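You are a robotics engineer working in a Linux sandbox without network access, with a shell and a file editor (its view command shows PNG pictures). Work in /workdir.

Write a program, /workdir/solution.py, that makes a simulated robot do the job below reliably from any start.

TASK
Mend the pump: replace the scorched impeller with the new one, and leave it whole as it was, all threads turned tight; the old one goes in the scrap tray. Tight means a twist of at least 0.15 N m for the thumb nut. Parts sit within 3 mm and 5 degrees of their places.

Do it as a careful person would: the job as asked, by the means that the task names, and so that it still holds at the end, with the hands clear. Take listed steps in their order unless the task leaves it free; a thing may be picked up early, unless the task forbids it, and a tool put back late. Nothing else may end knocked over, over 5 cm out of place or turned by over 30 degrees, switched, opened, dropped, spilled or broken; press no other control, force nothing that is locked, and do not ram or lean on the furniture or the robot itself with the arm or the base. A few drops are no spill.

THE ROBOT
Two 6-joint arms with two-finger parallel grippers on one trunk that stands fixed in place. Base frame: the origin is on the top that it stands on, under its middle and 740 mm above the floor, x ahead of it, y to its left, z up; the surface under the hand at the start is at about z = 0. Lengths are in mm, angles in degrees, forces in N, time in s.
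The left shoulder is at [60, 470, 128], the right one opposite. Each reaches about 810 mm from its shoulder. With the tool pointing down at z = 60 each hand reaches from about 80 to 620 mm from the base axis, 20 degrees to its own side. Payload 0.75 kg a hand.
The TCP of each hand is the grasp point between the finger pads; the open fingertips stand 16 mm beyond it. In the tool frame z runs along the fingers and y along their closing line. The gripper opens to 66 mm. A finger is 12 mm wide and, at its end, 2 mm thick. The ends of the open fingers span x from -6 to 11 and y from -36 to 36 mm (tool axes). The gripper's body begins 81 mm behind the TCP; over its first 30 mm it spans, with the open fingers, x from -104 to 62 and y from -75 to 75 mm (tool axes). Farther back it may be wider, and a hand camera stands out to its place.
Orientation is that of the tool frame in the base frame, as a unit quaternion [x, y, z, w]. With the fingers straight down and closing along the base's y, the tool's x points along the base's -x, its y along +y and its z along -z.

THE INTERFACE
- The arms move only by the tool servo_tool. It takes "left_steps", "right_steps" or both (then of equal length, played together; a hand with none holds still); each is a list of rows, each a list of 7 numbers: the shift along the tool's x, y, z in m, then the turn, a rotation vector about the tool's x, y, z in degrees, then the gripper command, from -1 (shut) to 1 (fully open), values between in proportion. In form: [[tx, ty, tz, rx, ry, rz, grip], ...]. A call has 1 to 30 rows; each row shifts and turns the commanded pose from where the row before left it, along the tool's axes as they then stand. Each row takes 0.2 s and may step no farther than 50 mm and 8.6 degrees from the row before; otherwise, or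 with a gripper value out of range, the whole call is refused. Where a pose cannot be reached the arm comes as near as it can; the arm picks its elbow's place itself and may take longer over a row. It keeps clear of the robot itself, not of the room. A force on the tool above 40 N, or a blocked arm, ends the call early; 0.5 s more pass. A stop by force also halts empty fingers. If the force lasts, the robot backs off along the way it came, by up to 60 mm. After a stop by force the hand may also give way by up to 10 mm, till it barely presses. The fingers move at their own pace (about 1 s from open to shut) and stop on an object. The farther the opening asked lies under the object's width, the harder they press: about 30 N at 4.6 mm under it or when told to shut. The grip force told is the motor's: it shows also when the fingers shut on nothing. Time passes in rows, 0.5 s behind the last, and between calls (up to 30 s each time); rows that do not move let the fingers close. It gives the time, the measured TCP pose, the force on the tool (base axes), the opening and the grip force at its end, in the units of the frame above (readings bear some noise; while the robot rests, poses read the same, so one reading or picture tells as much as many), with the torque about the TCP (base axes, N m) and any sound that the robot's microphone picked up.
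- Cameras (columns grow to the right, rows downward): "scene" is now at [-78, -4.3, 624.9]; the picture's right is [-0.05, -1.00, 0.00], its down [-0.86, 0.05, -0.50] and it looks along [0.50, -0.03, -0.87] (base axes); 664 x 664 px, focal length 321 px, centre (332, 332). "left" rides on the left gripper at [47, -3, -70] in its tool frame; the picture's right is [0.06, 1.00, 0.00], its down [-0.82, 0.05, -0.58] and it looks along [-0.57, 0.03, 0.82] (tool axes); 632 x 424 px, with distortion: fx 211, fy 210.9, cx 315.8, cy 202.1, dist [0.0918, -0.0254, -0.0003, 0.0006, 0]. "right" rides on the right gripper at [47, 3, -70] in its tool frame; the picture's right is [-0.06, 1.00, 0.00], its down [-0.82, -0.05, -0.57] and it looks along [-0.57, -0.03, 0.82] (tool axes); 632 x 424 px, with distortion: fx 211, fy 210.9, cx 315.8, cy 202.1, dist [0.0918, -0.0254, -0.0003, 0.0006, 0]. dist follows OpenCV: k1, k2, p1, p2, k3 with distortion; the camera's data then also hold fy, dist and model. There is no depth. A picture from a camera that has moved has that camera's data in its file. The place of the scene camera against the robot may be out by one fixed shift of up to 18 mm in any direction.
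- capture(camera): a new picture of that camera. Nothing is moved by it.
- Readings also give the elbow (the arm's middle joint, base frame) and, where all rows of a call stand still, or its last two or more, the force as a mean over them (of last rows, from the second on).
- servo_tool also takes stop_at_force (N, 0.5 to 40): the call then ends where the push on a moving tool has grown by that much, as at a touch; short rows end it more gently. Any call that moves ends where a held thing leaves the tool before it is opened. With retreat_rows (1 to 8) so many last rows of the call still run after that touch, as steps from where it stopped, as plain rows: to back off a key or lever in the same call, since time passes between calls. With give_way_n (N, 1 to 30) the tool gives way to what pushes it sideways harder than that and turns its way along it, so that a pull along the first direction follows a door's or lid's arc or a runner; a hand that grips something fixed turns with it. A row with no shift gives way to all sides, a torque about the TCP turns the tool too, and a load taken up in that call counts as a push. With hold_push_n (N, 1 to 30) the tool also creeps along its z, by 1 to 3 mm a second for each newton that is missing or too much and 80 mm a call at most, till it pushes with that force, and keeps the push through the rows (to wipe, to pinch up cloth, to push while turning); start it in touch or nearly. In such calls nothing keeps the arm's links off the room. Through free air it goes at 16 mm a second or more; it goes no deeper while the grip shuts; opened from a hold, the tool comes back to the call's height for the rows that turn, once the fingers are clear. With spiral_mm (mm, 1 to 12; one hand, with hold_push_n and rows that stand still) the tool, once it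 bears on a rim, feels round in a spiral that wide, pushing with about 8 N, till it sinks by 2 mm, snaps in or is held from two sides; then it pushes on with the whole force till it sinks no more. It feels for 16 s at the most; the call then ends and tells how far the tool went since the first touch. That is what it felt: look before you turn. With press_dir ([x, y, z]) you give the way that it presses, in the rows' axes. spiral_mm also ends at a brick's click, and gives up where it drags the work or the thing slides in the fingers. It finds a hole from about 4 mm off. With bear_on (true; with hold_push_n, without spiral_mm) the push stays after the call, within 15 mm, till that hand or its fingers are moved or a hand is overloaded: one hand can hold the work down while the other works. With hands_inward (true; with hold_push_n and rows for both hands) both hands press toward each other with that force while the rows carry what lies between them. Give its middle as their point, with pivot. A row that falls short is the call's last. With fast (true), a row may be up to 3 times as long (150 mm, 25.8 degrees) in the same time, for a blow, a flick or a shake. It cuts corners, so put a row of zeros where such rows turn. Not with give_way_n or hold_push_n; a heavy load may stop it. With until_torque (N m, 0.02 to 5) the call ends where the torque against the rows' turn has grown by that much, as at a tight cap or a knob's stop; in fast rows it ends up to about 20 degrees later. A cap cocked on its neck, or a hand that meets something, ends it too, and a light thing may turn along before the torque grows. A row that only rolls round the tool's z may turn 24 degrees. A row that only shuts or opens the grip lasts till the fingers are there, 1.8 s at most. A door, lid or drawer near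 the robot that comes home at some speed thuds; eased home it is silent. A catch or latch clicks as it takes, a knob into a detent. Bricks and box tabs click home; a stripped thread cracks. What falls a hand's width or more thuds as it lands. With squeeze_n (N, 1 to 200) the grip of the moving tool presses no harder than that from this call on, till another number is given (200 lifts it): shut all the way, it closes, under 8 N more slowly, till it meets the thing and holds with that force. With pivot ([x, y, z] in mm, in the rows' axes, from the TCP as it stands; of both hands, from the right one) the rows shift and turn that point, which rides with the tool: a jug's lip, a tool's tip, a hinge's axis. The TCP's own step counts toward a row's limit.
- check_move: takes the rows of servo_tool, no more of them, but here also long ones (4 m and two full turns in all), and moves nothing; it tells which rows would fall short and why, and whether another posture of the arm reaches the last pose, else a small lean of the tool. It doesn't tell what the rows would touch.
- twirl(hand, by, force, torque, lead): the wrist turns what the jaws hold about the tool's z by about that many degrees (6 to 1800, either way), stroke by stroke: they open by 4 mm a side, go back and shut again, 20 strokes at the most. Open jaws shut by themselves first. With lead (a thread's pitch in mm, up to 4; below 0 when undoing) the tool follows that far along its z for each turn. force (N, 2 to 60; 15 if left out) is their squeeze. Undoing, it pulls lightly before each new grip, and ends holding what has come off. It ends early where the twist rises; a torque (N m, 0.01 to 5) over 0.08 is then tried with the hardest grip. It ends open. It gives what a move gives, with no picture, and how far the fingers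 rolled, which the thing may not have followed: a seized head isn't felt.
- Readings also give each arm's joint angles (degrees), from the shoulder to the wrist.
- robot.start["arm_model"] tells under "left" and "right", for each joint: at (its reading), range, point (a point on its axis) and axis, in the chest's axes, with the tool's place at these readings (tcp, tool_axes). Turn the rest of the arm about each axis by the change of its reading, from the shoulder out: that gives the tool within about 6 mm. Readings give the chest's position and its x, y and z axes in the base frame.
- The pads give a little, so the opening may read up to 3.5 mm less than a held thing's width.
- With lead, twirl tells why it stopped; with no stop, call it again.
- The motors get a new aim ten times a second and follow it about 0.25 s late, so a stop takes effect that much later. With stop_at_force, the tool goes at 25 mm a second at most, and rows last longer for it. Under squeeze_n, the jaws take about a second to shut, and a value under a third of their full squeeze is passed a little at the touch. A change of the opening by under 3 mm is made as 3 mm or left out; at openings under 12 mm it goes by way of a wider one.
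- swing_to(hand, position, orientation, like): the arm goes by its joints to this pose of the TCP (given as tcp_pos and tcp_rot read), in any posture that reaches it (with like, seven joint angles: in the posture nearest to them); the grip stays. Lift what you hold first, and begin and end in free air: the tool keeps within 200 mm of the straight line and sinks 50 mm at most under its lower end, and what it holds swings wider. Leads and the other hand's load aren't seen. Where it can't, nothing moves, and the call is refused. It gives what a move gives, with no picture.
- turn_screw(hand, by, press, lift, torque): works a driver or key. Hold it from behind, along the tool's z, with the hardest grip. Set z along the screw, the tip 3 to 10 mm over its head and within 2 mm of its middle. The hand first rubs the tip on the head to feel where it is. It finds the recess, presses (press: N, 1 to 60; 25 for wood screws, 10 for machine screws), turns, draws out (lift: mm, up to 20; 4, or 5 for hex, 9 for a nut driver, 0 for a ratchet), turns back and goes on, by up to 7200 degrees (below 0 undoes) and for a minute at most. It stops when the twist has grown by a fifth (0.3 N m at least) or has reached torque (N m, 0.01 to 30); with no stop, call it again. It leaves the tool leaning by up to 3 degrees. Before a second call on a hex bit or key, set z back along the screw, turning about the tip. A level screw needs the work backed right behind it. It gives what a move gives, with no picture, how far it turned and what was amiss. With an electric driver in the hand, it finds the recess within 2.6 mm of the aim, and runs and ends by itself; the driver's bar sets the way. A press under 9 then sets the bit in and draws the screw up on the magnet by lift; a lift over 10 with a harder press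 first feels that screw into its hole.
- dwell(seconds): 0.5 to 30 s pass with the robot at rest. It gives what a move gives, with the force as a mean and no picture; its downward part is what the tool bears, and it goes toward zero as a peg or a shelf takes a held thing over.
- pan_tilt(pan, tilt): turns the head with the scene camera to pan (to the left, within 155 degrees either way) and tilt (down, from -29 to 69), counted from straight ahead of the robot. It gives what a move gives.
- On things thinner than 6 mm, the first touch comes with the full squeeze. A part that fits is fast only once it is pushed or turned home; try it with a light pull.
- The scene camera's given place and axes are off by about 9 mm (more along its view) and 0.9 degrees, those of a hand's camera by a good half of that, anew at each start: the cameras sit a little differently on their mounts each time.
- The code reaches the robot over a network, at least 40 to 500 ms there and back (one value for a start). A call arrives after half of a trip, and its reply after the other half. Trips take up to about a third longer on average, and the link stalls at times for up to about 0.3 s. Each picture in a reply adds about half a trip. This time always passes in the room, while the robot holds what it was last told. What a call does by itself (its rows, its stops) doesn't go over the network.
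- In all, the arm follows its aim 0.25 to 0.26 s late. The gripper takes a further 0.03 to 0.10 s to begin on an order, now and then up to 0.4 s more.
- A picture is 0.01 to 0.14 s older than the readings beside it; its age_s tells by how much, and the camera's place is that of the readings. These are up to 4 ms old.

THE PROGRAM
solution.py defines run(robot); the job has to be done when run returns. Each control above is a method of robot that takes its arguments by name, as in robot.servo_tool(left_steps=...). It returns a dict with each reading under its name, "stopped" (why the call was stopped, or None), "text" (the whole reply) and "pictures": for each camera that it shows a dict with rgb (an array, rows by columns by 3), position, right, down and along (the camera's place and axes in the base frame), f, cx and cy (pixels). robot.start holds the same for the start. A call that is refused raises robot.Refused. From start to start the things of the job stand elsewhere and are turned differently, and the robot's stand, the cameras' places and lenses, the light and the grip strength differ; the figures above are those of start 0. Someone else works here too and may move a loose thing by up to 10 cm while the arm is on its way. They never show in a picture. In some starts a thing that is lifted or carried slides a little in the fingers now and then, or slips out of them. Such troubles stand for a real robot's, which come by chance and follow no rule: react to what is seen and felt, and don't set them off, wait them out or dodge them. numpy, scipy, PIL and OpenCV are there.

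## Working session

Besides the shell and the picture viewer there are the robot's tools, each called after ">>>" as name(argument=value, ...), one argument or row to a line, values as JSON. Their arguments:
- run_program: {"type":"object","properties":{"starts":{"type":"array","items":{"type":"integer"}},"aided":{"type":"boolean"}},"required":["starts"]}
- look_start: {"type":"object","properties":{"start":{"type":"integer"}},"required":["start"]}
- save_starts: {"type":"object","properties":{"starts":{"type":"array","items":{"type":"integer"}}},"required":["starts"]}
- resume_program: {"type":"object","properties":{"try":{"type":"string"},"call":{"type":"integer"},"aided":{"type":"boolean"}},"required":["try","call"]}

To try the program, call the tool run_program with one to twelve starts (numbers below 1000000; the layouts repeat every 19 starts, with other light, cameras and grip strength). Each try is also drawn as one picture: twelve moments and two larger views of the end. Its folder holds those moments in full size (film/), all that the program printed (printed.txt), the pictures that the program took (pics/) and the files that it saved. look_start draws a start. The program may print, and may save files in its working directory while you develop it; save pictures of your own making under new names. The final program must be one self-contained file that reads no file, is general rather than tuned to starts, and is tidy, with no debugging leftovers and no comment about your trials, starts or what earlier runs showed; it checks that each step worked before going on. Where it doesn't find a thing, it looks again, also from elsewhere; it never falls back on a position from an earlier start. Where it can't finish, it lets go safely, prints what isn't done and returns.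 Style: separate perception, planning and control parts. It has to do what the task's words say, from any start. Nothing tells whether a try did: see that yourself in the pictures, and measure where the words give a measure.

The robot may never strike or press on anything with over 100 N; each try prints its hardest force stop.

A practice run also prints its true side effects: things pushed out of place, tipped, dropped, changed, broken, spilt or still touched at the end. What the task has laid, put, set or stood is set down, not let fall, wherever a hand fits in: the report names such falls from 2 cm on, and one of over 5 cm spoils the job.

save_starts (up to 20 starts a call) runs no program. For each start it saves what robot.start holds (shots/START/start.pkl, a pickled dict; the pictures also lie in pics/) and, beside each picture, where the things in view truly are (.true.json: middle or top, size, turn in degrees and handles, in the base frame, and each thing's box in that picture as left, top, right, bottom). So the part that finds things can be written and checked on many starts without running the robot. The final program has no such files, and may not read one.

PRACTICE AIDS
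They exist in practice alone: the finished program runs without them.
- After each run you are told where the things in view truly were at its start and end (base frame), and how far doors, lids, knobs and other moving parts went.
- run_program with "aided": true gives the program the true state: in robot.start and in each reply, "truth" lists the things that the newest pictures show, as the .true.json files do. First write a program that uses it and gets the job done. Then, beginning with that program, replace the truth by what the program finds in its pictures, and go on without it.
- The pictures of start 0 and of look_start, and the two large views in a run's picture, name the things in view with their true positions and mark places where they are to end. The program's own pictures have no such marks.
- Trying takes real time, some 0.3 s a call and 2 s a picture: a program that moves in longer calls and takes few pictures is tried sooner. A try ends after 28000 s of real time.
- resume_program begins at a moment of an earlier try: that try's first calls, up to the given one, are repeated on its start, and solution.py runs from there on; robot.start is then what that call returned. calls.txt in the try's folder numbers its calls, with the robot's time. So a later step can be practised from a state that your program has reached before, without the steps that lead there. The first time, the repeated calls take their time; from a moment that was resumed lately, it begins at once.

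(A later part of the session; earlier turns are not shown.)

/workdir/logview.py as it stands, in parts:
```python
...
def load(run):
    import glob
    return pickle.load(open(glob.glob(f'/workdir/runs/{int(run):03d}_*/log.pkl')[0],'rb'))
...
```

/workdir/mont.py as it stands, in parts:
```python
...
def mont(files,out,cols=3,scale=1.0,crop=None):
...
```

```bash
cd /workdir; cat vis.py models.py
```

```text
import cv2
import numpy as np
from kin import *

def apply(T, P):
    return np.asarray(P) @ T[:3, :3].T + T[:3, 3]

def unit(v):
    v = np.asarray(v, float)
    return v / np.linalg.norm(v, axis=-1, keepdims=True)

class View:
    """A picture with its lens. Points are given in the camera's frame."""
    def __init__(self, pic):
        self.rgb = pic['rgb']
        self.img = cv2.GaussianBlur(self.rgb.astype(np.float32), (0, 0), 0.6)
        self.f = np.array([pic['f'], pic.get('fy', pic['f'])])
        self.c = np.array([pic['cx'], pic['cy']])
        self.dist = np.array(pic.get('dist', np.zeros(5)), float)
        axes = np.column_stack([pic['right'], pic['down'], pic['along']])
        self.told = make(Rot.from_matrix(axes).as_matrix(), pic['position'])
        self.hidden = np.zeros(self.rgb.shape[:2], bool)

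    def project(self, P):
        P = np.asarray(P, float)
        z = np.maximum(P[..., 2], 1.0)
        x, y = np.clip(P[..., 0] / z, -1.9, 1.9), np.clip(P[..., 1] / z, -1.9, 1.9)
        k1, k2, p1, p2, k3 = self.dist
        r2 = x * x + y * y
        s = np.minimum(r2, 3.2)
        k = 1 + s * (k1 + s * (k2 + s * k3))
        u = x * k + 2 * p1 * x * y + p2 * (r2 + 2 * x * x)
        v = y * k + p1 * (r2 + 2 * y * y) + 2 * p2 * x * y
        return np.stack([u, v], -1) * self.f + self.c

    def rays(self, uv):
        K = np.array([[self.f[0], 0, self.c[0]], [0, self.f[1], self.c[1]], [0, 0, 1]])
        xy = cv2.undistortPoints(np.asarray(uv, float).reshape(-1, 1, 2), K, self.dist)[:, 0]
        return unit(np.column_stack([xy, np.ones(len(xy))]))

    def shows(self, uv, margin=3):
        h, w = self.hidden.shape
        inside = (uv[:, 0] > margin) & (uv[:, 0] < w - 1 - margin) & (uv[:, 1] > margin) & (uv[:, 1] < h - 1 - margin)
        ij = np.where(inside[:, None], np.rint(uv), 0).astype(int)
        return inside & ~self.hidden[ij[:, 1], ij[:, 0]]

    def sample(self, uv, img=None):
        uv = np.asarray(uv, np.float32)
        return cv2.remap(self.img if img is None else img, uv[..., 0], uv[..., 1], cv2.INTER_LINEAR, borderMode=cv2.BORDER_REPLICATE)

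class Shape:
    """A rigid thing: convex solids, which hide what lies behind, and the edges to look for."""
    def __init__(self):
        self.cylinders, self.prisms, self.flanks = [], [], []
        self.points, self.tangents, self.tags = np.zeros((0, 3)), np.zeros((0, 3)), []

    def _add(self, P, D, tag):
        self.points, self.tangents = np.vstack([self.points, P]), np.vstack([self.tangents, D])
        self.tags += [tag] * len(P)

    def ring(self, centre, radius, frame=np.eye(4), n=None, tag='', span=(0, 360)):
        n = n or int(max(14, min(60, 3.5 * radius)))
        a = np.radians(span[0] + (span[1] - span[0]) * (np.arange(n) + .5) / n)
        P = np.column_stack([np.cos(a), np.sin(a), 0 * a]) * radius + centre
        self._add(apply(frame, P), np.column_stack([-np.sin(a), np.cos(a), 0 * a]) @ frame[:3, :3].T, tag)

    def line(self, a, b, n, tag=''):
        a, b = np.array(a, float), np.array(b, float)
        self._add(a + np.outer((np.arange(n) + .5) / n, b - a), np.tile(unit(b - a), (n, 1)), tag)

    def cylinder(self, xy, radius, z0, z1, edges='', frame=np.eye(4), n=None, m=6, tag=''):
        frame = frame @ make(np.eye(3), [*xy, 0])
        self.cylinders.append((inv(frame), radius, z0, z1))
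        if 't' in edges: self.ring([0, 0, z1], radius, frame, n, tag + 't')
        if 'b' in edges: self.ring([0, 0, z0], radius, frame, n, tag + 'b')
        if 's' in edges: self.flanks.append((frame, radius, z0 + (z1 - z0) * (np.arange(m) + 1) / (m + 1), tag + 's'))

    def prism(self, corners, z0, z1, edges='', n=20, tag=''):
        """The corners run counter-clockwise."""
        a = np.array(corners, float); b = np.roll(a, -1, 0)
        normals = unit(np.column_stack([b[:, 1] - a[:, 1], a[:, 0] - b[:, 0], 0 * a[:, 0]]))
        N = np.vstack([normals, [0, 0, 1], [0, 0, -1]])
        self.prisms.append((N, np.r_[(normals[:, :2] * a).sum(1), z1, -z0]))
        for p, q in zip(a, b):
            if 't' in edges: self.line([*p, z1], [*q, z1], n, tag + 't')
            if 'b' in edges: self.line([*p, z0], [*q, z0], n, tag + 'b')

    def join(self, other, T=np.eye(4), edges=True):
        self.cylinders += [(F @ inv(T), *rest) for F, *rest in other.cylinders]
        self.prisms += [(N @ T[:3, :3].T, d + N @ T[:3, :3].T @ T[:3, 3]) for N, d in other.prisms]
        if edges:
            self.flanks += [(T @ F, *rest) for F, *rest in other.flanks]
            self.points = np.vstack([self.points, apply(T, other.points)])
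            self.tangents = np.vstack([self.tangents, other.tangents @ T[:3, :3].T])
            self.tags += other.tags
        return self

    def hides(self, P, eye, skin=0.25):
        out = np.zeros(len(P), bool)
        for F, radius, z0, z1 in self.cylinders:
            p = apply(F, P); d = apply(F, eye) - p + 1e-9
            a, b = (d[:, :2] ** 2).sum(1), (p[:, :2] * d[:, :2]).sum(1)
            disc = b * b - a * ((p[:, :2] ** 2).sum(1) - (radius - skin) ** 2)
            root = np.sqrt(np.maximum(disc, 0))
            s0, s1 = (z0 + skin - p[:, 2]) / d[:, 2], (z1 - skin - p[:, 2]) / d[:, 2]
            near = np.maximum(np.maximum((-b - root) / a, np.minimum(s0, s1)), 0)
            far = np.minimum(np.minimum((-b + root) / a, np.maximum(s0, s1)), 1)
            out |= (disc > 0) & (near < far)
        for N, d in self.prisms:
            room, rate = d - skin - P @ N.T, (eye - P) @ N.T + 1e-9
            s = room / rate
            out |= np.maximum(np.where(rate < 0, s, 0).max(1), 0) < np.minimum(np.where(rate > 0, s, 1).min(1), 1)
        return out

    def all_edges(self, eye):
        P, D, tags = [self.points], [self.tangents], list(self.tags)
        for F, radius, heights, tag in self.flanks:
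            e = apply(inv(F), eye)
            spread = np.arccos(min(1, radius / max(np.hypot(*e[:2]), 1e-6)))
            for a in np.arctan2(e[1], e[0]) + np.array([spread, -spread]):
                P.append(apply(F, np.column_stack([0 * heights + radius * np.cos(a), 0 * heights + radius * np.sin(a), heights])))
                D.append(np.tile(F[:3, 2], (len(heights), 1))); tags += [tag] * len(heights)
        return np.vstack(P), np.vstack(D), np.array(tags)

def outline(view, shape, T):
    """The shape's edge points in sight, for the shape at T in the camera's frame."""
    eye = inv(T)[:3, 3]
    P, D, tags = shape.all_edges(eye)
    uv = view.project(apply(T, P))
    along = view.project(apply(T, P + .1 * D)) - uv
    length = np.linalg.norm(along, axis=1)
    keep = view.shows(uv) & ~shape.hides(P, eye) & (length > 0.02) & (apply(T, P)[:, 2] > 10)
    along = along[keep] / length[keep, None]
    return P[keep], uv[keep], np.column_stack([-along[:, 1], along[:, 0]]), np.flatnonzero(keep)

def edge_profiles(view, uv, normal, reach, step=0.5):
    """How sharply the colour changes across each edge, at offsets along its normal."""
    s = np.arange(-reach - 1, reach + 1.01, step)
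    along = np.column_stack([normal[:, 1], -normal[:, 0]])
    base = uv[:, None] + s[None, :, None] * normal[:, None]
    strip = sum(view.sample(base + k * along[:, None]) for k in (-1, 0, 1)) / 3
    k = int(round(.5 / step)) or 1
    return s[k:-k], np.linalg.norm(strip[:, 2 * k:] - strip[:, :-2 * k], axis=2) / (2 * k * step)

def edge_candidates(view, uv, normal, reach, count=3, floor=5.0):
    s, g = edge_profiles(view, uv, normal, reach)
    lo, mid, hi = g[:, :-2], g[:, 1:-1], g[:, 2:]
    peak = np.where((mid >= lo) & (mid > hi) & (mid > floor), mid, 0)
    offset = s[1:-1] + .25 * (lo - hi) / np.minimum(lo - 2 * mid + hi, -1e-6)
    best = np.argsort(-peak, 1)[:, :count]
    strength = np.take_along_axis(peak, best, 1)
    return np.where(strength > 0, np.take_along_axis(offset, best, 1), 1e3), strength

def nudge(T, x, centre):
    """T shifted by x[:3] and turned by x[3:] about centre, all in its own frame."""
    R = rot(x[3:])
    return T @ make(R, centre - R @ centre + x[:3])

class Fit:
    pass

def fit_shape(view, shape, T, reaches=(6, 3, 2), prior=None, centre=None):
    return fit_views([(view, shape, np.eye(4))], T, reaches, prior, centre)

def fit_views(sights, T, reaches=(6, 3, 2), prior=None, centre=None):
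    """Lays the shape's edges on the pictures'. sights: (view, shape, camera from T's frame).
    prior: (pose, six spreads in mm and degrees)."""
    centre = np.zeros(3) if centre is None else np.asarray(centre, float)
    T0, spread = prior or (T, [30, 30, 30, 20, 20, 20])
    stiff = 1 / (np.array(spread, float) * [1, 1, 1, *[np.pi / 180] * 3]) ** 2
    out = Fit(); out.pose, out.share, out.count, out.spread = T, 0., 0, np.full(6, 99.)
    for reach in reaches:
        seen = [(view, A, *outline(view, shape, A @ T)) for view, shape, A in sights]
        seen = [s for s in seen if len(s[2])]
        if sum(len(s[2]) for s in seen) < 8: return out
        uv, normal = (np.vstack([s[k] for s in seen]) for k in (3, 4))
        offset, strength = map(np.vstack, zip(*[edge_candidates(s[0], s[3], s[4], reach) for s in seen]))
        def across(T):
            return ((np.vstack([view.project(apply(A @ T, P)) for view, A, P, *_ in seen]) - uv) * normal).sum(1)
        weight = strength / (strength + 15)
        rows = np.arange(len(uv))
        J = np.column_stack([across(nudge(T, d, centre)) / d.sum() for d in np.diag([.05] * 3 + [1e-3] * 3)])
        for width in np.geomspace(reach * .6, max(.45, reach * .15), 6):
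            gap = offset - across(T)[:, None]
            score = weight / (1 + (gap / width) ** 2) ** 2
            pick = score.argmax(1)
            miss, w = gap[rows, pick], score[rows, pick] / width ** 2
            D = inv(T) @ T0
            pull = np.r_[apply(D, centre) - centre, rotvec(D[:3, :3])]
            H = J.T @ (J * w[:, None]) + np.diag(stiff)
            T = nudge(T, np.linalg.solve(H, J.T @ (w * miss) + stiff * pull), centre)
    out.pose, out.count, out.share = T, int((abs(miss) < .8).sum()), float((abs(miss) < .8).mean())
    out.spread = np.sqrt(np.diag(np.linalg.inv(H))) * [1, 1, 1, *[180 / np.pi] * 3]
    out.seen, out.target, out.normal, out.miss, out.w = seen, uv + offset[rows, pick][:, None] * normal, normal, miss, w
    return out

def edge_maps(view, bins=8):
    """For each direction, how well an edge with that normal passes near each pixel (0 to 1)."""
    if not hasattr(view, 'maps'):
        gx, gy = (cv2.Sobel(view.img, cv2.CV_32F, *d, scale=1 / 8) for d in ((1, 0), (0, 1)))
        xx, yy, xy = (gx * gx).sum(2), (gy * gy).sum(2), (gx * gy).sum(2)
        strength, angle = np.sqrt(xx + yy), np.arctan2(2 * xy, xx - yy)
        strength = strength ** 2 / (strength ** 2 + 100)
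        view.maps = []
        for k in range(bins):
            m = (strength * np.maximum(np.cos(angle - 2 * np.pi * k / bins), 0) ** 2).astype(np.float32)
            m = cv2.GaussianBlur(cv2.dilate(m, np.ones((2, 2), np.uint8)), (0, 0), 1.0)
            view.maps.append(m - .7 * cv2.blur(m, (15, 15)))
    return view.maps

def slide_search(view, shape, poses, radius, centre, keep=4):
    """Slides the outline of each pose over the picture; gives the best poses found."""
    maps = [np.pad(m, radius) for m in edge_maps(view)]
    found = []
    for T in poses:
        _, uv, normal, _ = outline(view, shape, T)
        if len(uv) < 8: continue
        bins = np.rint(np.arctan2(normal[:, 1], normal[:, 0]) / np.pi * len(maps)).astype(int) % len(maps)
        score = np.zeros((2 * radius + 1,) * 2, np.float32)
        for (u, v), k in zip(np.rint(uv).astype(int), bins):
            score += maps[k][v:v + 2 * radius + 1, u:u + 2 * radius + 1]
        dv, du = np.unravel_index(score.argmax(), score.shape)
        c = apply(T, centre)
        ray = view.rays(view.project(c) + [du - radius, dv - radius])[0]
        found.append((score.max() / (len(uv) + 10), make(T[:3, :3], T[:3, 3] + ray * c[2] / ray[2] - c)))
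    return [T for _, T in sorted(found, key=lambda f: -f[0])[:keep]]
from vis import *
STUDS = [48 * np.array([np.cos(a), np.sin(a), 0]) for a in np.radians([0, 115, -115])]
TIP = 16.

def at(x, y, z, yaw=0.):
    return make(Rz(yaw), [x, y, z])

def finger_shape(gap):
    s = Shape()
    for k in (1, -1):
        y = k * gap / 2
        s.line([8.42, y - k * .1, TIP], [-1.34, y - k * .1, TIP], 6)
        s.line([8.42, y + k * 2.06, TIP], [13.76, y + k * 13.14, -10], 20)
        s.line([-1.34, y - k * .1, TIP], [-17.82, y + k * 4.56, -30], 30)
    return s

def mask_fingers(view, camera_from_tool, gap):
    mask = np.zeros(view.hidden.shape, np.uint8)
    for k in (1, -1):
        corners = np.array([[8.42, 2.06, TIP], [8.42, -.1, TIP], [-1.34, -.1, TIP], [-17.82, 4.56, -30], [13.76, 13.14, -10]])
        uv = view.project(apply(camera_from_tool, (corners + [0, gap / 2, 0]) * [1, k, 1]))
        far = [uv[2] + 600 * unit(uv[3] - uv[2]), uv[0] + 600 * unit(uv[4] - uv[0])]
        cv2.fillPoly(mask, [np.rint(np.vstack([uv[:3], far])).astype(np.int32)], 1)
    view.hidden = cv2.dilate(mask, np.ones((5, 5), np.uint8)) > 0

def nut_shape():
    s = Shape()
    s.cylinder([0, 0], 11.3, 3.5, 14, 'tbs', n=36, m=3)
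    s.cylinder([0, 0], 7, 0, 3.5)
    s.ring([0, 0, 14], 2.7, n=12)
    return s

def housing_shape():
    s = Shape()
    for p in STUDS:
        s.cylinder(p[:2], 7.4, 85, 111, 'ts', n=20)
        s.ring([*p[:2], 111], 3.15, n=12)
    s.cylinder([0, 0], 31.1, 85, 111.2, 'ts', n=60)
    s.cylinder([0, 0], 12.6, 111, 136, 's')
    s.cylinder([0, 0], 13.05, 136, 141.1, 't', n=36)
    s.ring([0, 0, 141.1], 9.72, n=30)
    F = make(rot([0, -np.pi / 2, 0]), [0, 0, 97.7])
    s.cylinder([0, 0], 9.47, 26, 62, 's', F, m=14)
    s.cylinder([0, 0], 10, 62, 68, '', F)
    return s

def motor_shape():
    s = Shape()
    s.prism([[-54.5, -69.4], [54.5, -69.4], [54.5, 69.4], [-54.5, 69.4]], 11, 24.3, 't', n=24)
    s.prism([[-24, -30], [24, -30], [24, 30], [-24, 30]], 20, 55)
    s.prism([[-20, -60], [20, -60], [20, -28], [-20, -28]], 20, 58)
    lobe, corners = 8.9, []
    for i in range(3):
        a, b, c = (STUDS[k % 3][:2] for k in (i - 1, i, i + 1))
        normals = [unit([d[1], -d[0]]) for d in (b - a, c - b)]
        first, last = (np.degrees(np.arctan2(n[1], n[0])) for n in normals)
        s.ring([*b, 85], lobe, n=8, span=(first, first + (last - first) % 360))
        for part in ((0, .22), (.78, 1)):
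            s.line(*([*(b + (c - b) * t + lobe * normals[1]), 85] for t in part), 7)
        s.ring([0, 0, 85], 35.9, n=9, span=(last - 18, last + 18))
        corners += [b + lobe * n for n in (normals[0], unit(sum(normals)), normals[1])]
        s.cylinder(b, 2.4, 85, 119, 's', m=10)
        s.cylinder(b, 1.5, 119, 123, 't', n=8)
    s.prism(corners, 80, 85)
    s.cylinder([0, 0], 35.9, 60, 85)
    s.cylinder([0, 0], 27.8, 85, 88.3, 't', n=44)
    return s

def impeller_shape():
    s = Shape()
    s.cylinder([0, 0], 22, 0, 3, 't', n=48)
    s.cylinder([0, 0], 6.3, 0, 17, 't', n=20)
    for k in range(4):
        F = at(0, 0, 0, 90 * k)
        s.prism(apply(F, [[6, -1.2, 0], [21.5, -1.2, 0], [21.5, 1.2, 0], [6, 1.2, 0]])[:, :2], 0, 12.1)
        for y in (-1.2, 1.2):
            s.line(*apply(F, [[8, y, 12.1], [20.5, y, 12.1]]), 6)
    return s

def pump_shape(nuts=(0, 1, 2), housing=True, impeller=False):
    s = motor_shape()
    if housing: s.join(housing_shape())
    if impeller: s.join(impeller_shape(), at(0, 0, 89))
    for i in nuts: s.join(nut_shape(), at(*STUDS[i][:2], 111))
    return s
```

```bash
cd /workdir; cat hand.py common.py
```

```text
from arm import *
from models import *
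import pickle, glob, copy
LOG = []; CALLS = []
class Rec:
    """dev: counts and logs the calls"""
    def __init__(s, robot): s._r = robot; s.n = 0; s.start = robot.start; s.Refused = robot.Refused
    def __getattr__(s, name):
        if name.startswith('_'): raise AttributeError(name)
        def f(**k):
            r = getattr(s._r, name)(**k); s.n += 1
            CALLS.append((s.n, name, k, {a: b for a, b in r.items() if a not in ('pictures', 'truth')}))
            return r
        return f
class Hand(Servo):
    def __init__(self, robot, side):
        super().__init__(robot, side)
        self.told = inv(self.read) @ View(robot.start['pictures'][side]).told
        self.mount, self.E = self.told, np.eye(4)
    @property
    def pose(self): return self.E @ self.read
    @property
    def camera(self): return self.pose @ self.mount
    def look(self, tag='', mask=True):
        q = self.robot.capture(camera=self.side)
        view = View(q['pictures'][self.side])
        if mask: mask_fingers(view, inv(self.mount), self.gap)
        LOG.append(dict(n=self.robot.n, h=self.side, tag=tag, r={k: v for k, v in self.reply.items() if k != 'pictures'}, pic=q['pictures'][self.side], truth=q.get('truth'), E=self.E, mount=self.mount, read=self.read, q=self.q, gap=self.gap))
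        self.truth = q.get('truth')
        return view
    def grip(self, gap, **k):
        self.gap_order = gap
        self.play([self.aim], **k)
    def rolls(self, seq, **k):
        """seq: (dz, roll, gap) rows"""
        rows = []
        for dz, a, g in seq:
            rows.append([0., 0., dz / 1000, 0., 0., float(a), round(float(np.clip(g / 33 - 1, -1, 1)), 3)])
            self.aim = self.aim @ make(Rz(a), [0, 0, dz]); self.gap_order = g
        self.note(self.robot.servo_tool(**{self.side + '_steps': rows}, **k))
        if self.reply['stopped']: print('stopped', self.reply['stopped']); self.resync()
    def calibrate(self):
        sights = []
        for gap in (14, 40, 66):
            self.grip(gap); self.grip(gap)
            sights.append((self.look('cal', False), finger_shape(self.gap), np.eye(4)))
        T0, c = inv(self.told), np.array([0, 0, 10.])
        ray = unit(apply(T0, c))
        seeds = slide_search(*sights[-1][:2], [shifted(T0, ray * d) for d in np.arange(-16, 21, 2.)], 35, c, 4)
        f = max((fit_views(sights, T, (4, 3, 2), (T0, [6, 6, 6, .4, .4, .4]), self.told[:3, 3]) for T in seeds), key=lambda f: f.share)
        self.mount = inv(f.pose); print('mount', self.side, f.share, offset(self.told, self.mount))
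    def fix(self, shape, W, wide=False, tag='fix', say=True):
        view = self.view = self.look(tag); T = inv(self.camera) @ W; c = np.array([0, 0, 110.])
        ray = unit(apply(T, c))
        seeds = slide_search(view, shape, [shifted(T, ray * d) @ at(0, 0, 0, a) for d in range(-24, 25, 8) for a in (-8, -4, 0, 4, 8)], 40, c, 4) if wide else [T]
        f = max((fit_shape(view, shape, S, (6, 4, 2, 1.5), centre=c) for S in seeds), key=lambda f: f.share)
        old = self.pose
        if f.share > .5: self.E = W @ inv(f.pose) @ inv(self.mount) @ inv(self.read)
        LOG[-1]['E'] = self.E
        if say: print('fix', len(LOG) - 1, round(f.share, 2), f.count, offset(old, self.pose))
        return f
    def go(self, T, **k): return self.move(inv(self.E) @ T, **k)
    def place(self, T, **k):
        ok = self.settle(inv(self.E) @ T, **k); print('place', ok, offset(T, self.pose)); return ok
    def call(self, name, **k):
        before = self.pose
        self.note(getattr(self.robot, name)(**k)); self.resync()
        t = self.reply['text']
        print(name, k, 'moved', offset(before, self.pose), 'gap', self.gap, self.force, [l for l in t.split('\n') if not l.startswith(('left', 'right', 'chest', 'head'))])
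    def tell(self, *names, fresh=True):
        for t in (self.robot.capture(camera='scene').get('truth') if fresh else self.truth) or []:
            if any(n in t['name'] for n in names) and 'centre' in t: print('   ', t['name'], t['centre'], t['yaw'], t['tilt'], end=';')
        print()
def save(): pickle.dump(LOG, open('log.pkl', 'wb')); pickle.dump(CALLS, open('calls.pkl', 'wb'))
def freeze(v):
    if isinstance(v, Rec): return ('@robot',)
    if isinstance(v, (View, Fit)): return None
    if isinstance(v, dict): return {k: freeze(x) for k, x in v.items()}
    if isinstance(v, list): return [freeze(x) for x in v]
    if type(v).__name__ in globals() and hasattr(v, '__dict__'): return ('@obj', type(v).__name__, freeze(v.__dict__))
    return v
def thaw(v, robot):
    if isinstance(v, tuple) and len(v) and isinstance(v[0], str) and v[0] == '@robot': return robot
    if isinstance(v, tuple) and len(v) and isinstance(v[0], str) and v[0] == '@obj':
        o = object.__new__(globals()[v[1]]); o.__dict__.update(thaw(v[2], robot)); return o
    if isinstance(v, dict): return {k: thaw(x, robot) for k, x in v.items()}
    if isinstance(v, list): return [thaw(x, robot) for x in v]
    return v
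def checkpoint(robot, name, **state):
    pickle.dump((robot.n, freeze(state)), open(f'cp_{name}.pkl', 'wb')); print('CP', name, 'call', robot.n)
def restore(robot, run, name):
    robot.n, state = pickle.load(open(glob.glob(f'/workdir/runs/{run:03d}_*/cp_{name}.pkl')[0], 'rb'))
    return thaw(state, robot)
np.set_printoptions(precision=2, suppress=True, linewidth=190)
def run(robot):
    try: main(Rec(robot))
    finally: save()
def nut_height(L,W,i,h):
    T=inv(L.camera)@W@at(*STUDS[i][:2],111+h)
    f=fit_shape(L.view,nut_shape(),T,(3,2,1.5),(T,[.5,.5,3,1,1,1]))
    return apply(inv(W)@L.camera@f.pose,[0,0,0])-STUDS[i]-[0,0,111],f.share
def tool(p,psi): return make(Rz(psi)@DOWN,np.array(p,float)+[0,0,TIP])
def in_hand(L,shape,G,tag):
    v=L.look(tag);T=inv(L.mount)@G
    f=fit_shape(v,shape,T,(6,3,2,1.5),(T,[2,2,3,3,3,3]));print(tag,len(LOG)-1,round(f.share,2),f.count,offset(G,L.mount@f.pose),f.spread)
    return L.mount@f.pose
def lower(L,n,dz=2.5):
    for k in range(n):
        L.play([shifted(L.aim,inv(L.E)[:3,:3]@[0,0,-dz])]);print('   low',L.pose[:3,3]-[0,0,TIP],L.force)
def sight(L,held,G,fixed,W,tag,centre=(0,0,0)):
    view=L.view=L.look(tag);T=inv(L.mount)@G
    h=fit_shape(view,held,T,(4,3,2,1.5),(T,[2,2,2,3,3,3]),centre);G=L.mount@h.pose
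    T=inv(L.camera)@W
    f=fit_shape(view,Shape().join(fixed).join(held,inv(T)@h.pose,edges=False),T,(6,3,2,1.5),(T,[2,2,2,.5,.5,.5]),[0,0,110])
    if f.share>.5 and f.count>25: L.E=W@inv(f.pose)@inv(L.mount)@inv(L.read)
    LOG[-1]['E']=L.E;LOG[-1]['G']=G
    return G,(round(h.share,2),round(f.share,2),f.count)
def find(L,shape,X,tag,centre,yaws=(0,)):
    view=L.look(tag);T=inv(L.camera)@X;c=np.array(centre,float);ray=unit(apply(T,c))
    seeds=slide_search(view,shape,[shifted(T,ray*d)@at(0,0,0,a) for d in (-8,-4,0,4,8) for a in yaws],30,c,4)
    f=max((fit_shape(view,shape,S,(5,3,2,1.5),(S,[9,9,9,1.5,1.5,9]),c) for S in seeds),key=lambda f:f.share)
    Y=L.camera@f.pose;print('find',tag,len(LOG)-1,round(f.share,2),f.count,offset(X,Y));return Y
def upright(X):
    return at(*X[:3,3],np.degrees(np.arctan2(X[1,0],X[0,0])))
def insert(L,held,G,fixed,W,X,entry,tag,centre=(0,0,0),fmax=12):
    """X: seat pose in the world; entry: height above the seat where it first can touch"""
    c=at(*centre)
    def see():
        nonlocal G
        G,q=sight(L,held,G,fixed,W,tag,centre);e=offset(X@c,L.pose@G@c);print('  ',tag,len(LOG)-1,q,e,L.force);return e
    T=lambda h:shifted(X,[0,0,h])@inv(G)
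    L.go(T(entry+18));see();L.go(T(entry+8),step=3);see()
    for k in range(3):
        L.place(T(entry+3),tol=(.3,.3,1.2,.5,.5,.4));e=see()
        if np.hypot(*e[:2])<.45: break
    z=e[2]
    for k in range(30):
        L.play([shifted(L.aim,inv(L.E)[:3,:3]@[-.5*e[0],-.5*e[1],-3])]);e=see()
        if L.force[2]>fmax: break
    return G,e
```

```bash
cd /workdir; cat exp10.py exp12.py exp13.py exp14.py; cat dev.py logview.py mont.py; cat shots/0/pics/000_scene.true.json | head -c 3000
```

```text
def nut_height(L,W,i,h):
    T=inv(L.camera)@W@at(*STUDS[i][:2],111+h)
    f=fit_shape(L.view,nut_shape(),T,(3,2,1.5),(T,[.5,.5,3,1,1,1]))
    return apply(inv(W)@L.camera@f.pose,[0,0,0])-STUDS[i]-[0,0,111],f.share
def tool(p,psi): return make(Rz(psi)@DOWN,np.array(p,float)+[0,0,TIP])
def in_hand(L,shape,G,tag):
    v=L.look(tag);T=inv(L.mount)@G
    f=fit_shape(v,shape,T,(6,3,2,1.5),(T,[2,2,3,3,3,3]));print(tag,len(LOG)-1,round(f.share,2),f.count,offset(G,L.mount@f.pose),f.spread)
    return L.mount@f.pose
def lower(L,n,dz=2.5):
    for k in range(n):
        L.play([shifted(L.aim,inv(L.E)[:3,:3]@[0,0,-dz])]);print('   low',L.pose[:3,3]-[0,0,TIP],L.force)
def main(robot):
    S=restore(robot,13,'s13');L,R,h=S['L'],S['R'],S['h']
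    W=at(279.3,20.2,0);left=[0,1,2]
    stroke=[(0,0,0)]+[(0,-24,0)]*4+[(0,0,0),(0,0,31)]+[(0,24,31)]*4+[(0,0,31)]
    for i,psi,spot in ((1,-113,(335,175)),(0,-48,(370,175)),(2,-163,(405,175))):
        p=apply(W,STUDS[i]);sh=pump_shape(left);left.remove(i);rest=pump_shape(left)
        over=lambda z:tool(p+[0,0,z],psi)
        if i!=1:
            L.grip(31)
            L.go(over(165));L.fix(sh,W,True);L.go(over(132),step=5);L.place(over(132));L.fix(sh,W)
            L.go(over(117),step=3);L.place(over(116));L.fix(sh,W);h=0
            for k in range(13):
                L.rolls(stroke*2);f=L.fix(rest,W,say=False)
                d,s=nut_height(L,W,i,h);h=d[2];e=offset(over(116+h),L.pose)
                print(k,round(f.share,2),'nut',d,round(s,2),'hand',e)
                if np.hypot(*e[:2])>1.5 or abs(e[2])>2: L.place(over(116+h),tol=(.8,.8,1.2,1,1,2))
        L.place(over(115.5+h));L.grip(0);print('gap',L.gap)
        G=inv(L.pose)@W@at(*STUDS[i][:2],111+h)
        L.go(shifted(L.pose,[0,0,16]),step=2);L.go(over(160));G=in_hand(L,nut_shape(),G,'nut');L.tell('nut','motor',fresh=False)
        L.go(tool([*spot,160],0));L.go(tool([*spot,60],0));L.fix(rest,W,True)
        L.go(tool([*spot,24],0),step=8);L.fix(rest,W);print(L.pose[:3,3]-[0,0,TIP],L.force);lower(L,6)
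        L.look('down');L.tell('nut',fresh=False)
        L.grip(34);print(L.pose[:3,3]-[0,0,TIP],L.force);L.look('open');L.go(tool([*spot,60],0),step=8);L.look('up');L.tell('nut',fresh=False);L.go(tool([*spot,165],0))
        checkpoint(robot,f'n{i}',L=L,R=R)
    sh=pump_shape(())
    L.grip(44)
    for psi in (90,-90,-180,0):
        L.go(tool([279,20,170],psi));L.fix(sh,W,True)
    over=lambda z:tool([279.3,20.2,z],0)
    L.go(over(148),step=5);L.place(over(148));L.fix(sh,W);L.go(over(122),step=4);L.place(over(121));L.fix(sh,W)
    checkpoint(robot,'h0',L=L,R=R)
    L.grip(0);print('gap',L.gap);G=inv(L.pose)@W
    for z in (126,132,140,150,165,175):
        L.go(over(z),step=2);print(L.pose[:3,3]-[0,0,TIP],L.force);G=in_hand(L,housing_shape(),G,'housing');L.tell('hous','motor','scor',fresh=False)
    spot=(400,260)
    L.go(tool([*spot,175],0));L.go(tool([*spot,58],0),step=10);G=in_hand(L,housing_shape(),G,'housing');lower(L,7)
    L.grip(44);L.go(tool([*spot,90],0),step=8);L.look('hup');L.go(tool([*spot,165],0));L.grip(66)
    checkpoint(robot,'h1',L=L,R=R)
    for psi in (90,30,-30,-90,-150,-210):
        for z in (140,):
            L.go(tool([279,20,z+20],psi));L.go(tool([279,20,z],psi));L.look('bare')
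    L.go(tool([279,20,170],0));L.go(tool([300,200,170],0));L.tell('nut','hous','motor','scor')
    checkpoint(robot,'h2',L=L,R=R)
CALLS14=pickle.load(open('/workdir/runs/014_start0/calls.pkl','rb'))
def main(robot):
    S=restore(robot,14,'h2');L,R=S['L'],S['R']
    L.note(CALLS14[-2][3]);L.resync();L.go(tool([230,50,190],-200))
    W=at(279.3,20.2,0);sh=pump_shape((),False,True);bare=pump_shape((),False)
    over=lambda z:tool([279.3,20.2,z],0)
    L.grip(53);L.go(over(150));L.fix(sh,W,True);L.go(over(128),step=5);L.fix(sh,W)
    L.go(over(108),step=4);L.place(over(108));L.fix(sh,W)
    L.go(over(93),step=3);L.place(over(91));L.fix(sh,W)
    L.grip(0);print('gap',L.gap,L.force);G=inv(L.pose)@W@at(0,0,89)
    for k in range(5):
        L.play([shifted(L.aim,[0,0,2.5])]);print(L.pose[:3,3]-[0,0,TIP],L.force,L.gap)
    L.go(over(125),step=3)
    G,e=insert(L,impeller_shape(),G,bare,W,W@at(0,0,89),14,'imp',fmax=20);print([l for l in L.reply['text'].split('\n') if not l.startswith(('left','right','chest','head'))])
    L.grip(53);L.go(over(150),step=4);L.fix(sh,W);L.tell('motor','scor',fresh=False)
    checkpoint(robot,'a',L=L,R=R)
    L.go(over(170));L.grip(44);L.go(tool([392,262,170],-90));L.go(tool([392,262,90],-90))
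    X=find(L,housing_shape(),at(392,262,-74,2),'housing',[0,0,111],(-5,0,5))
    g=lambda X,z:upright(X)@tool([0,0,z],-90)
    L.go(g(X,146),step=5);L.place(g(X,146));X=find(L,housing_shape(),X,'housing',[0,0,111])
    L.go(g(X,120),step=4);L.place(g(X,117));X=find(L,housing_shape(),X,'housing',[0,0,111])
    L.grip(0);G=inv(L.pose)@X;print('gap',L.gap);L.go(shifted(L.pose,[0,0,130]),step=15);G=in_hand(L,housing_shape(),G,'housing')
    G,e=insert(L,housing_shape(),G,pump_shape((),False),W,W,38,'housing',(0,0,85))
    L.grip(44);L.go(tool([279.3,20.2,165],-90),step=4);L.fix(pump_shape(()),W);L.tell('motor','hous',fresh=False)
    checkpoint(robot,'b',L=L,R=R)
    L.grip(34);L.go(tool([338,173,165],0));L.go(tool([338,173,50],0))
    X=find(L,nut_shape(),at(338,173,11),'nut',[0,0,12]);g=lambda X,z:tool(X[:3,3]+[0,0,z],0)
    L.go(g(X,22),step=5);L.place(g(X,22));X=find(L,nut_shape(),X,'nut',[0,0,12])
    L.go(g(X,6),step=4);L.place(g(X,4.5));X=find(L,nut_shape(),X,'nut',[0,0,12])
    L.grip(0);G=inv(L.pose)@X;print('gap',L.gap);L.go(shifted(L.pose,[0,0,140]),step=15);G=in_hand(L,nut_shape(),G,'nut')
    psi=-65+48;sh=pump_shape(())
    L.go(tool([259,64,160],psi))
    G,e=insert(L,nut_shape(),G,sh,W,W@at(*STUDS[1][:2],115.8,psi),7.2,'nut',fmax=5)
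    checkpoint(robot,'c',L=L,R=R)
    p=apply(W,STUDS[1]);over=lambda z:tool(p+[0,0,z],psi);h=4.8
    L.rolls([(0,24,0)]*4+[(0,0,0),(0,0,31)]+[(0,-24,31)]*4+[(0,0,31)]);L.place(over(115.5+h),tol=(.8,.8,1.2,1,1,2))
    stroke=[(0,0,0)]+[(0,24,0)]*4+[(0,0,0),(0,0,31)]+[(0,-24,31)]*4+[(0,0,31)]
    for k in range(14):
        L.rolls(stroke*2);f=L.fix(sh,W,say=False)
        d,s=nut_height(L,W,1,h);h=d[2];e=offset(over(116+h),L.pose)
        print(k,round(f.share,2),'nut',d,round(s,2),'hand',e,[(t['centre'],t['yaw']) for t in L.truth if t['name']=='thumb nut' and t['centre'][2]>100])
        if np.hypot(*e[:2])>1.5 or abs(e[2])>2: L.place(over(116+h),tol=(.8,.8,1.2,1,1,2))
        if h<1.0: break
    for k in range(8):
        L.grip(0)
        for j in range(4):
            L.rolls([(0,8,0)]*3,until_torque=.25);print('   ',L.reply['left_torque'],L.reply['left_joint angles'][-1],L.reply['left_grip_force'])
            if L.reply['stopped']: break
        stop=L.reply['stopped']
        if stop:print(L.reply['text'])
        L.grip(31);L.go(over(116));L.place(over(116),tol=(.8,.8,1.2,1,1,2));L.fix(sh,W,say=False);print(nut_height(L,W,1,0),[(t['centre'],t['yaw']) for t in L.truth if 'centre' in t and t['centre'][2]>60])
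        if stop: break
    checkpoint(robot,'d',L=L,R=R)
    L.go(over(165),step=4)
def main(robot):
    m=[t for t in robot.start['truth'] if t['name']=='pump motor'][0]['centre']
    a,b=Hand(robot,'left'),Hand(robot,'right')
    L,O=(a,b) if m[1]>0 else (b,a)
    O.move(make(DOWN,[260,330 if O is a else -330,250]))
    L.calibrate()
    W=at(279.3,m[1],0);sh=pump_shape();psi=48
    p=apply(W,STUDS[0]);over=lambda z:tool(p+[0,0,z],psi)
    L.grip(31);L.go(over(175));L.fix(sh,W,True);L.go(over(132),step=5);L.place(over(132));L.fix(sh,W)
    L.go(over(117),step=3);L.place(over(116));L.fix(sh,W)
    def yaw():
        L.look();return [(t['yaw']) for t in L.truth if t['name']=='thumb nut' and t['centre'][0]>300 or t['name']=='pump motor']
    def say(): return (L.reply[L.side+'_torque'][2],round(offset(L.read,L.aim)[5],1),round(offset(over(116),L.pose)[5],1),*[l for l in L.reply['text'].split('\n') if 'heard' in l])
    L.grip(0);out=[]
    for k in range(8): L.rolls([(0,-2,0)]);out.append(say())
    print('undo',out,yaw())
    L.rolls([(0,-16,0)]*2);print(say(),yaw())
    L.rolls([(0,6,0)]*4);print(say(),yaw())
    for k in range(8):
        out=[]
        for j in range(4): L.rolls([(0,3,0)]);out.append(say())
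        print(out,yaw(),L.reply[L.side+'_grip_force'])
    L.grip(31);print(yaw())
def main(robot):
    L,R=Hand(robot,'left'),Hand(robot,'right')
    def scene(tag):
        q=robot.capture(camera='scene');LOG.append(dict(h='scene',tag=tag,pic=q['pictures']['scene'],L=L.read,R=R.read))
    R.move(make(DOWN,[300,-250,250]))
    # right hand looks at the left hand and at the mast, level
    def aimcam(H,eye,target):
        z=unit(np.array(target,float)-eye);x=unit(np.cross(z,[0,0,1.]))*-1;y=np.cross(z,x)
        return make(np.column_stack([x,y,z]),eye)@inv(H.mount)
    L.move(make(DOWN,[300,150,220]));L.grip(52)
    T=aimcam(R,np.array([300,-150,330.]),[300,150,300]);print(T)
    R.move(T)
    for psi in (0,-45,-90,-180):
        L.move(make(Rz(psi)@DOWN,[300,100,220]));R.look('hand%d'%psi);LOG[-1]['other']=L.read;scene('s')
    L.move(make(DOWN,[300,300,220]))
    R.move(aimcam(R,np.array([130,-230,260.]),[40,0,150]));R.look('mast')
    R.move(aimcam(R,np.array([200,-200,230.]),[40,0,120]));R.look('mast')
    R.move(make(DOWN,[300,-300,250]))
    L.move(make(DOWN,[220,60,200]))
    for psi in (0,-45,-90,-135,-180,45,90):
      res=[]
      for x in (170,155,140,125,110):
        rows=[];aim=L.aim
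        for T in (make(Rz(psi/2)@DOWN,[220,60,200]),make(Rz(psi)@DOWN,[220,-21,200]),make(Rz(psi)@DOWN,[x,-21,200]),make(Rz(psi)@DOWN,[x,-21,25])):
            D=inv(aim)@T;aim=T;rows.append([*map(float,D[:3,3]/1000),*map(float,np.degrees(rotvec(D[:3,:3]))),.6])
        r=robot.check_move(left_steps=rows);res.append((x,r['text'][:150].replace('\n',' | ')))
        if 'row' in r['text'] and 'short' in r['text']: break
      print(psi,res[-1])
from vis import *
from logview import load
from mont import mont
np.set_printoptions(precision=2,suppress=True,linewidth=170)
def draw(view,items,scale=3,crop=None,label=''):
    if crop is None:
        uv=np.vstack([outline(view,s,T)[1] for s,T in items]);c=(uv.min(0)+uv.max(0))/2;h=max(40,(uv.max(0)-uv.min(0)).max()/2+8)
        crop=[int(c[0]-h),int(c[1]-h),int(c[0]+h),int(c[1]+h)];scale=scale*170/(2*h)
    M=np.array([[scale,0,-crop[0]*scale],[0,scale,-crop[1]*scale]],float)
    im=view.rgb[:,:,::-1].copy()
    e=cv2.morphologyEx(view.hidden.astype(np.uint8),cv2.MORPH_GRADIENT,np.ones((2,2),np.uint8))>0;im[e]=(im[e]*.5+[127,60,0]).astype(np.uint8)
    im=cv2.warpAffine(im,M,(int((crop[2]-crop[0])*scale),int((crop[3]-crop[1])*scale)),flags=cv2.INTER_CUBIC)
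    for (s,T),col in zip(items,[(0,0,255),(255,0,255),(0,255,0),(255,255,0)]*3):
        for p in outline(view,s,T)[1]:
            q=(p-crop[:2])*scale;cv2.circle(im,(int(q[0]*16),int(q[1]*16)),20,col,-1,cv2.LINE_AA,4)
    cv2.putText(im,label,(3,14),0,.5,(0,255,255),1)
    return im
def six(T): return np.r_[T[:3,3],np.degrees(rotvec(T[:3,:3]))]

def bundle(build,G,free,groups,poses,centre,rounds=((4,3),(3,2),(2,2),(2,1.5),(1.5,1.5)),priors=None,gs=1.):
    """groups: list of lists of (view,arg); build(G,arg)"""
    G=dict(G);centre=np.array(centre,float)
    for reaches in rounds:
        cache={}
        def shapes(arg):
            if arg not in cache: cache[arg]=[build(G,arg)]+[build({**G,k:G[k]+.05},arg) for k in free]
            return cache[arg]
        S=np.eye(len(free))*gs;b=np.zeros(len(free));shares=[];back=[]
        for i,g in enumerate(groups):
            f=fit_views([(v,shapes(a)[0],np.eye(4)) for v,a in g],poses[i],reaches,centre=centre,prior=None if priors is None else priors[i]);T=poses[i]=f.pose;shares.append(f.share)
            if f.count<8: back.append(None);continue
            eye=inv(T)[:3,3];args={id(v):a for v,a in g}
            def proj(T,k): return np.vstack([s[0].project(apply(T,shapes(args[id(s[0])])[k].all_edges(eye)[0][s[5]])) for s in f.seen])
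            now=proj(T,0)
            A=np.column_stack([((proj(nudge(T,d,centre),0)-now)*f.normal).sum(1)/d.sum() for d in np.diag([.05]*3+[1e-3]*3)])
            B=np.column_stack([((proj(T,k+1)-now)*f.normal).sum(1)/.05 for k in range(len(free))])
            r=((f.target-now)*f.normal).sum(1);w=f.w
            sp=np.array([30,30,30,20,20,20.] if priors is None else priors[i][1],float)
            Hi=np.linalg.inv(A.T@(A*w[:,None])+np.diag(1/(sp*[1,1,1,*[np.pi/180]*3])**2));AB=A.T@(B*w[:,None])
            S+=B.T@(B*w[:,None])-AB.T@Hi@AB;b+=B.T@(w*r);back.append(-Hi@AB)
        d=np.linalg.solve(S,b)*1.2
        for k,x in zip(free,d):G[k]+=x
        for i,B in enumerate(back):
            if B is not None: poses[i]=nudge(poses[i],B@d,centre)
        print('share',np.mean(shares).round(3),np.min(shares).round(2),'step',abs(d).max().round(2))
    print({k:round(float(G[k]),2) for k in G});return G,poses
import pickle,sys,cv2,numpy as np
from mont import mont
def load(run):
    import glob
    return pickle.load(open(glob.glob(f'/workdir/runs/{int(run):03d}_*/log.pkl')[0],'rb'))
def view(L,idx,cols=3,scale=1,crop=None,out='/workdir/v/a.png'):
    ims=[]
    for i in idx:
        im=L[i]['pic']['rgb'][:,:,::-1].copy()
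        if crop: im=im[crop[1]:crop[3],crop[0]:crop[2]]
        im=cv2.resize(im,None,fx=scale,fy=scale,interpolation=cv2.INTER_CUBIC if scale>1 else cv2.INTER_AREA)
        cv2.putText(im,f"{i} {L[i]['tag']}",(3,14),0,.5,(0,255,255),1);ims.append(im)
    mont(ims,out,cols)
if __name__=='__main__':
    import argparse
    a=argparse.ArgumentParser();a.add_argument('run');a.add_argument('i',nargs='*',type=int);a.add_argument('-c',type=int,default=3);a.add_argument('-s',type=float,default=1);a.add_argument('-r',type=int,nargs=4)
    a=a.parse_args();L=load(a.run)
    view(L,a.i or range(len(L)),a.c,a.s,a.r)
import sys,cv2,numpy as np,glob
def mont(files,out,cols=3,scale=1.0,crop=None):
    ims=[]
    for f in files:
        im=cv2.imread(f) if isinstance(f,str) else f
        if crop: im=im[crop[1]:crop[3],crop[0]:crop[2]]
        im=cv2.resize(im,None,fx=scale,fy=scale,interpolation=cv2.INTER_CUBIC if scale>1 else cv2.INTER_AREA)
        if isinstance(f,str): cv2.putText(im,f.split('/')[-1][:-4],(5,18),0,.6,(0,255,255),2)
        ims.append(im)
    h=max(i.shape[0] for i in ims);w=max(i.shape[1] for i in ims)
    ims=[cv2.copyMakeBorder(i,0,h-i.shape[0],0,w-i.shape[1],0) for i in ims]
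    while len(ims)%cols: ims.append(np.zeros_like(ims[0]))
    cv2.imwrite(out,np.vstack([np.hstack(ims[i:i+cols]) for i in range(0,len(ims),cols)]))
if __name__=='__main__':
    import argparse
    a=argparse.ArgumentParser();a.add_argument('f',nargs='+');a.add_argument('-c',type=int,default=3);a.add_argument('-s',type=float,default=1);a.add_argument('-r',type=int,nargs=4);a.add_argument('-o',default='/workdir/v/a.png')
    a=a.parse_args();mont(a.f,a.o,a.c,a.s,a.r)
{"time_s": 0.0, "things": [{"name": "pump housing", "centre": [273.0, 20.0, 113.0], "size": [101.0, 123.0, 56.0], "yaw": -90.0, "tilt": 0, "foot_top_z": [85.0, 141.0], "box": [287, 297, 340, 352]}, {"name": "new impeller", "centre": [230.0, 237.0, 20.0], "size": [44.0, 44.0, 17.0], "yaw": 24.0, "tilt": 0, "foot_top_z": [11.0, 28.0], "box": [201, 355, 223, 375]}, {"name": "thumb nut", "centre": [327.0, 20.0, 118.0], "size": [23.0, 22.0, 14.0], "yaw": -90.0, "tilt": 0, "foot_top_z": [111.0, 125.0], "box": [306, 286, 318, 299]}, {"name": "thumb nut", "centre": [259.0, 64.0, 118.0], "size": [23.0, 22.0, 14.0], "yaw": -90.0, "tilt": 0, "foot_top_z": [111.0, 125.0], "box": [283, 316, 296, 329]}, {"name": "thumb nut", "centre": [259.0, -23.0, 118.0], "size": [23.0, 22.0, 14.0], "yaw": -90.0, "tilt": 0, "foot_top_z": [111.0, 125.0], "box": [330, 314, 342, 327]}, {"name": "scorched impeller", "centre": [279.0, 20.0, 98.0], "size": [44.0, 44.0, 17.0], "yaw": -90.0, "tilt": 0, "foot_top_z": [89.0, 106.0]}, {"name": "pump scrap", "top": [281.0, -195.0, 15.0], "size": [114.0, 89.0], "yaw": -90.0}, {"name": "pump motor", "centre": [280.0, 20.0, 67.0], "size": [140.0, 112.0, 112.0], "yaw": -90.0, "tilt": 0, "foot_top_z": [11.0, 123.0], "box": [282, 291, 349, 364]}, {"name": "scrap tray", "centre": [281.0, -195.0, 25.0], "size":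 [120.0, 95.0, 28.0], "yaw": -90.0, "tilt": 0, "foot_top_z": [11.0, 39.0], "box": [383, 308, 447, 354]}, {"name": "pump job board", "centre": [341.0, 20.0, 17.0], "size": [740.0, 320.0, 33.0], "yaw": -90.0, "tilt": 0, "foot_top_z": [0.0, 33.0], "box": [128, 251, 499, 394]}, {"name": "pump leaflet", "centre": [611.0, -250.0, 133.0], "size": [420.0, 193.0, 265.0], "yaw": -90.0, "tilt": 0, "foot_top_z": [0.0, 265.0], "box": [331, 115, 527, 260]}]}
```

View /workdir/start0/pics/000_scene.png

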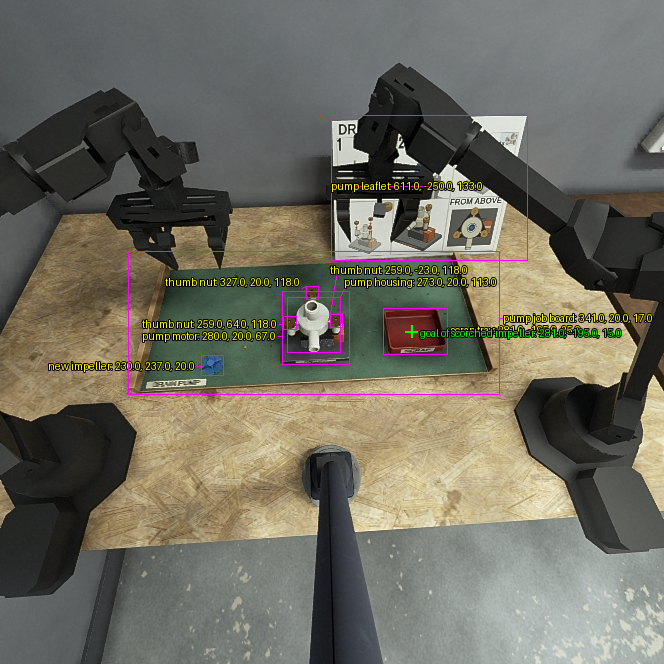

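```bash
cd /workdir; python - <<'E'
import pickle,cv2,numpy as np
from mont import mont
ims=[]
for s in range(19):
    st=pickle.load(open(f'shots/{s}/start.pkl','rb'))
    im=st['pictures']['scene']['rgb'][:,:,::-1][200:460,100:600].copy()
    cv2.putText(im,str(s),(5,18),0,.6,(0,255,255),2);ims.append(im)
mont(ims,'v/a.png',4,1)
print(st.keys()); print(st['pictures']['scene'].keys()); print(st['text'])
E
```

```text
dict_keys(['stopped', 'text', 't', 'left_tcp_pos', 'left_tcp_rot', 'left_wrist_force', 'left_torque', 'left_finger_gap', 'left_grip_force', 'left_joint angles', 'left_elbow', 'right_tcp_pos', 'right_tcp_rot', 'right_wrist_force', 'right_torque', 'right_finger_gap', 'right_grip_force', 'right_joint angles', 'right_elbow', 'chest position', 'chest axes', 'head pan, tilt', 'pictures', 'arm_model'])
dict_keys(['position', 'right', 'down', 'along', 'f', 'cx', 'cy', 'age_s', 'rgb'])
t: 0.0
left_tcp_pos: [313.1, 166.8, 255.6]
left_tcp_rot: [0.002, 1.0, 0.003, -0.004]
left_wrist_force: [-0.4, -0.5, 0.4]
left_torque: [0.0, 0.01, -0.01]
left_finger_gap: 66.0
left_grip_force: 0.1
left_joint angles: [50.2, 7.7, 0.0, 75.0, 0.1, 97.9, 50.0]
left_elbow: [124.0, 394.0, 417.1]
right_tcp_pos: [320.2, -151.6, 255.4]
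right_tcp_rot: [-0.001, 1.0, -0.004, -0.003]
right_wrist_force: [-0.4, 1.1, 0.1]
right_torque: [0.0, 0.03, -0.04]
right_finger_gap: 66.0
right_grip_force: 0.1
right_joint angles: [50.7, 11.2, 0.0, 70.2, 0.0, 99.2, 50.6]
right_elbow: [133.9, -380.0, 411.1]
chest position: [0.1, -0.0, 128.0]
chest axes: [[1.0, 0.0, 0.0], [0.0, 1.0, 0.0], [0.0, 0.0, 1.0]]
head pan, tilt: [-11.5, 63.1]
```

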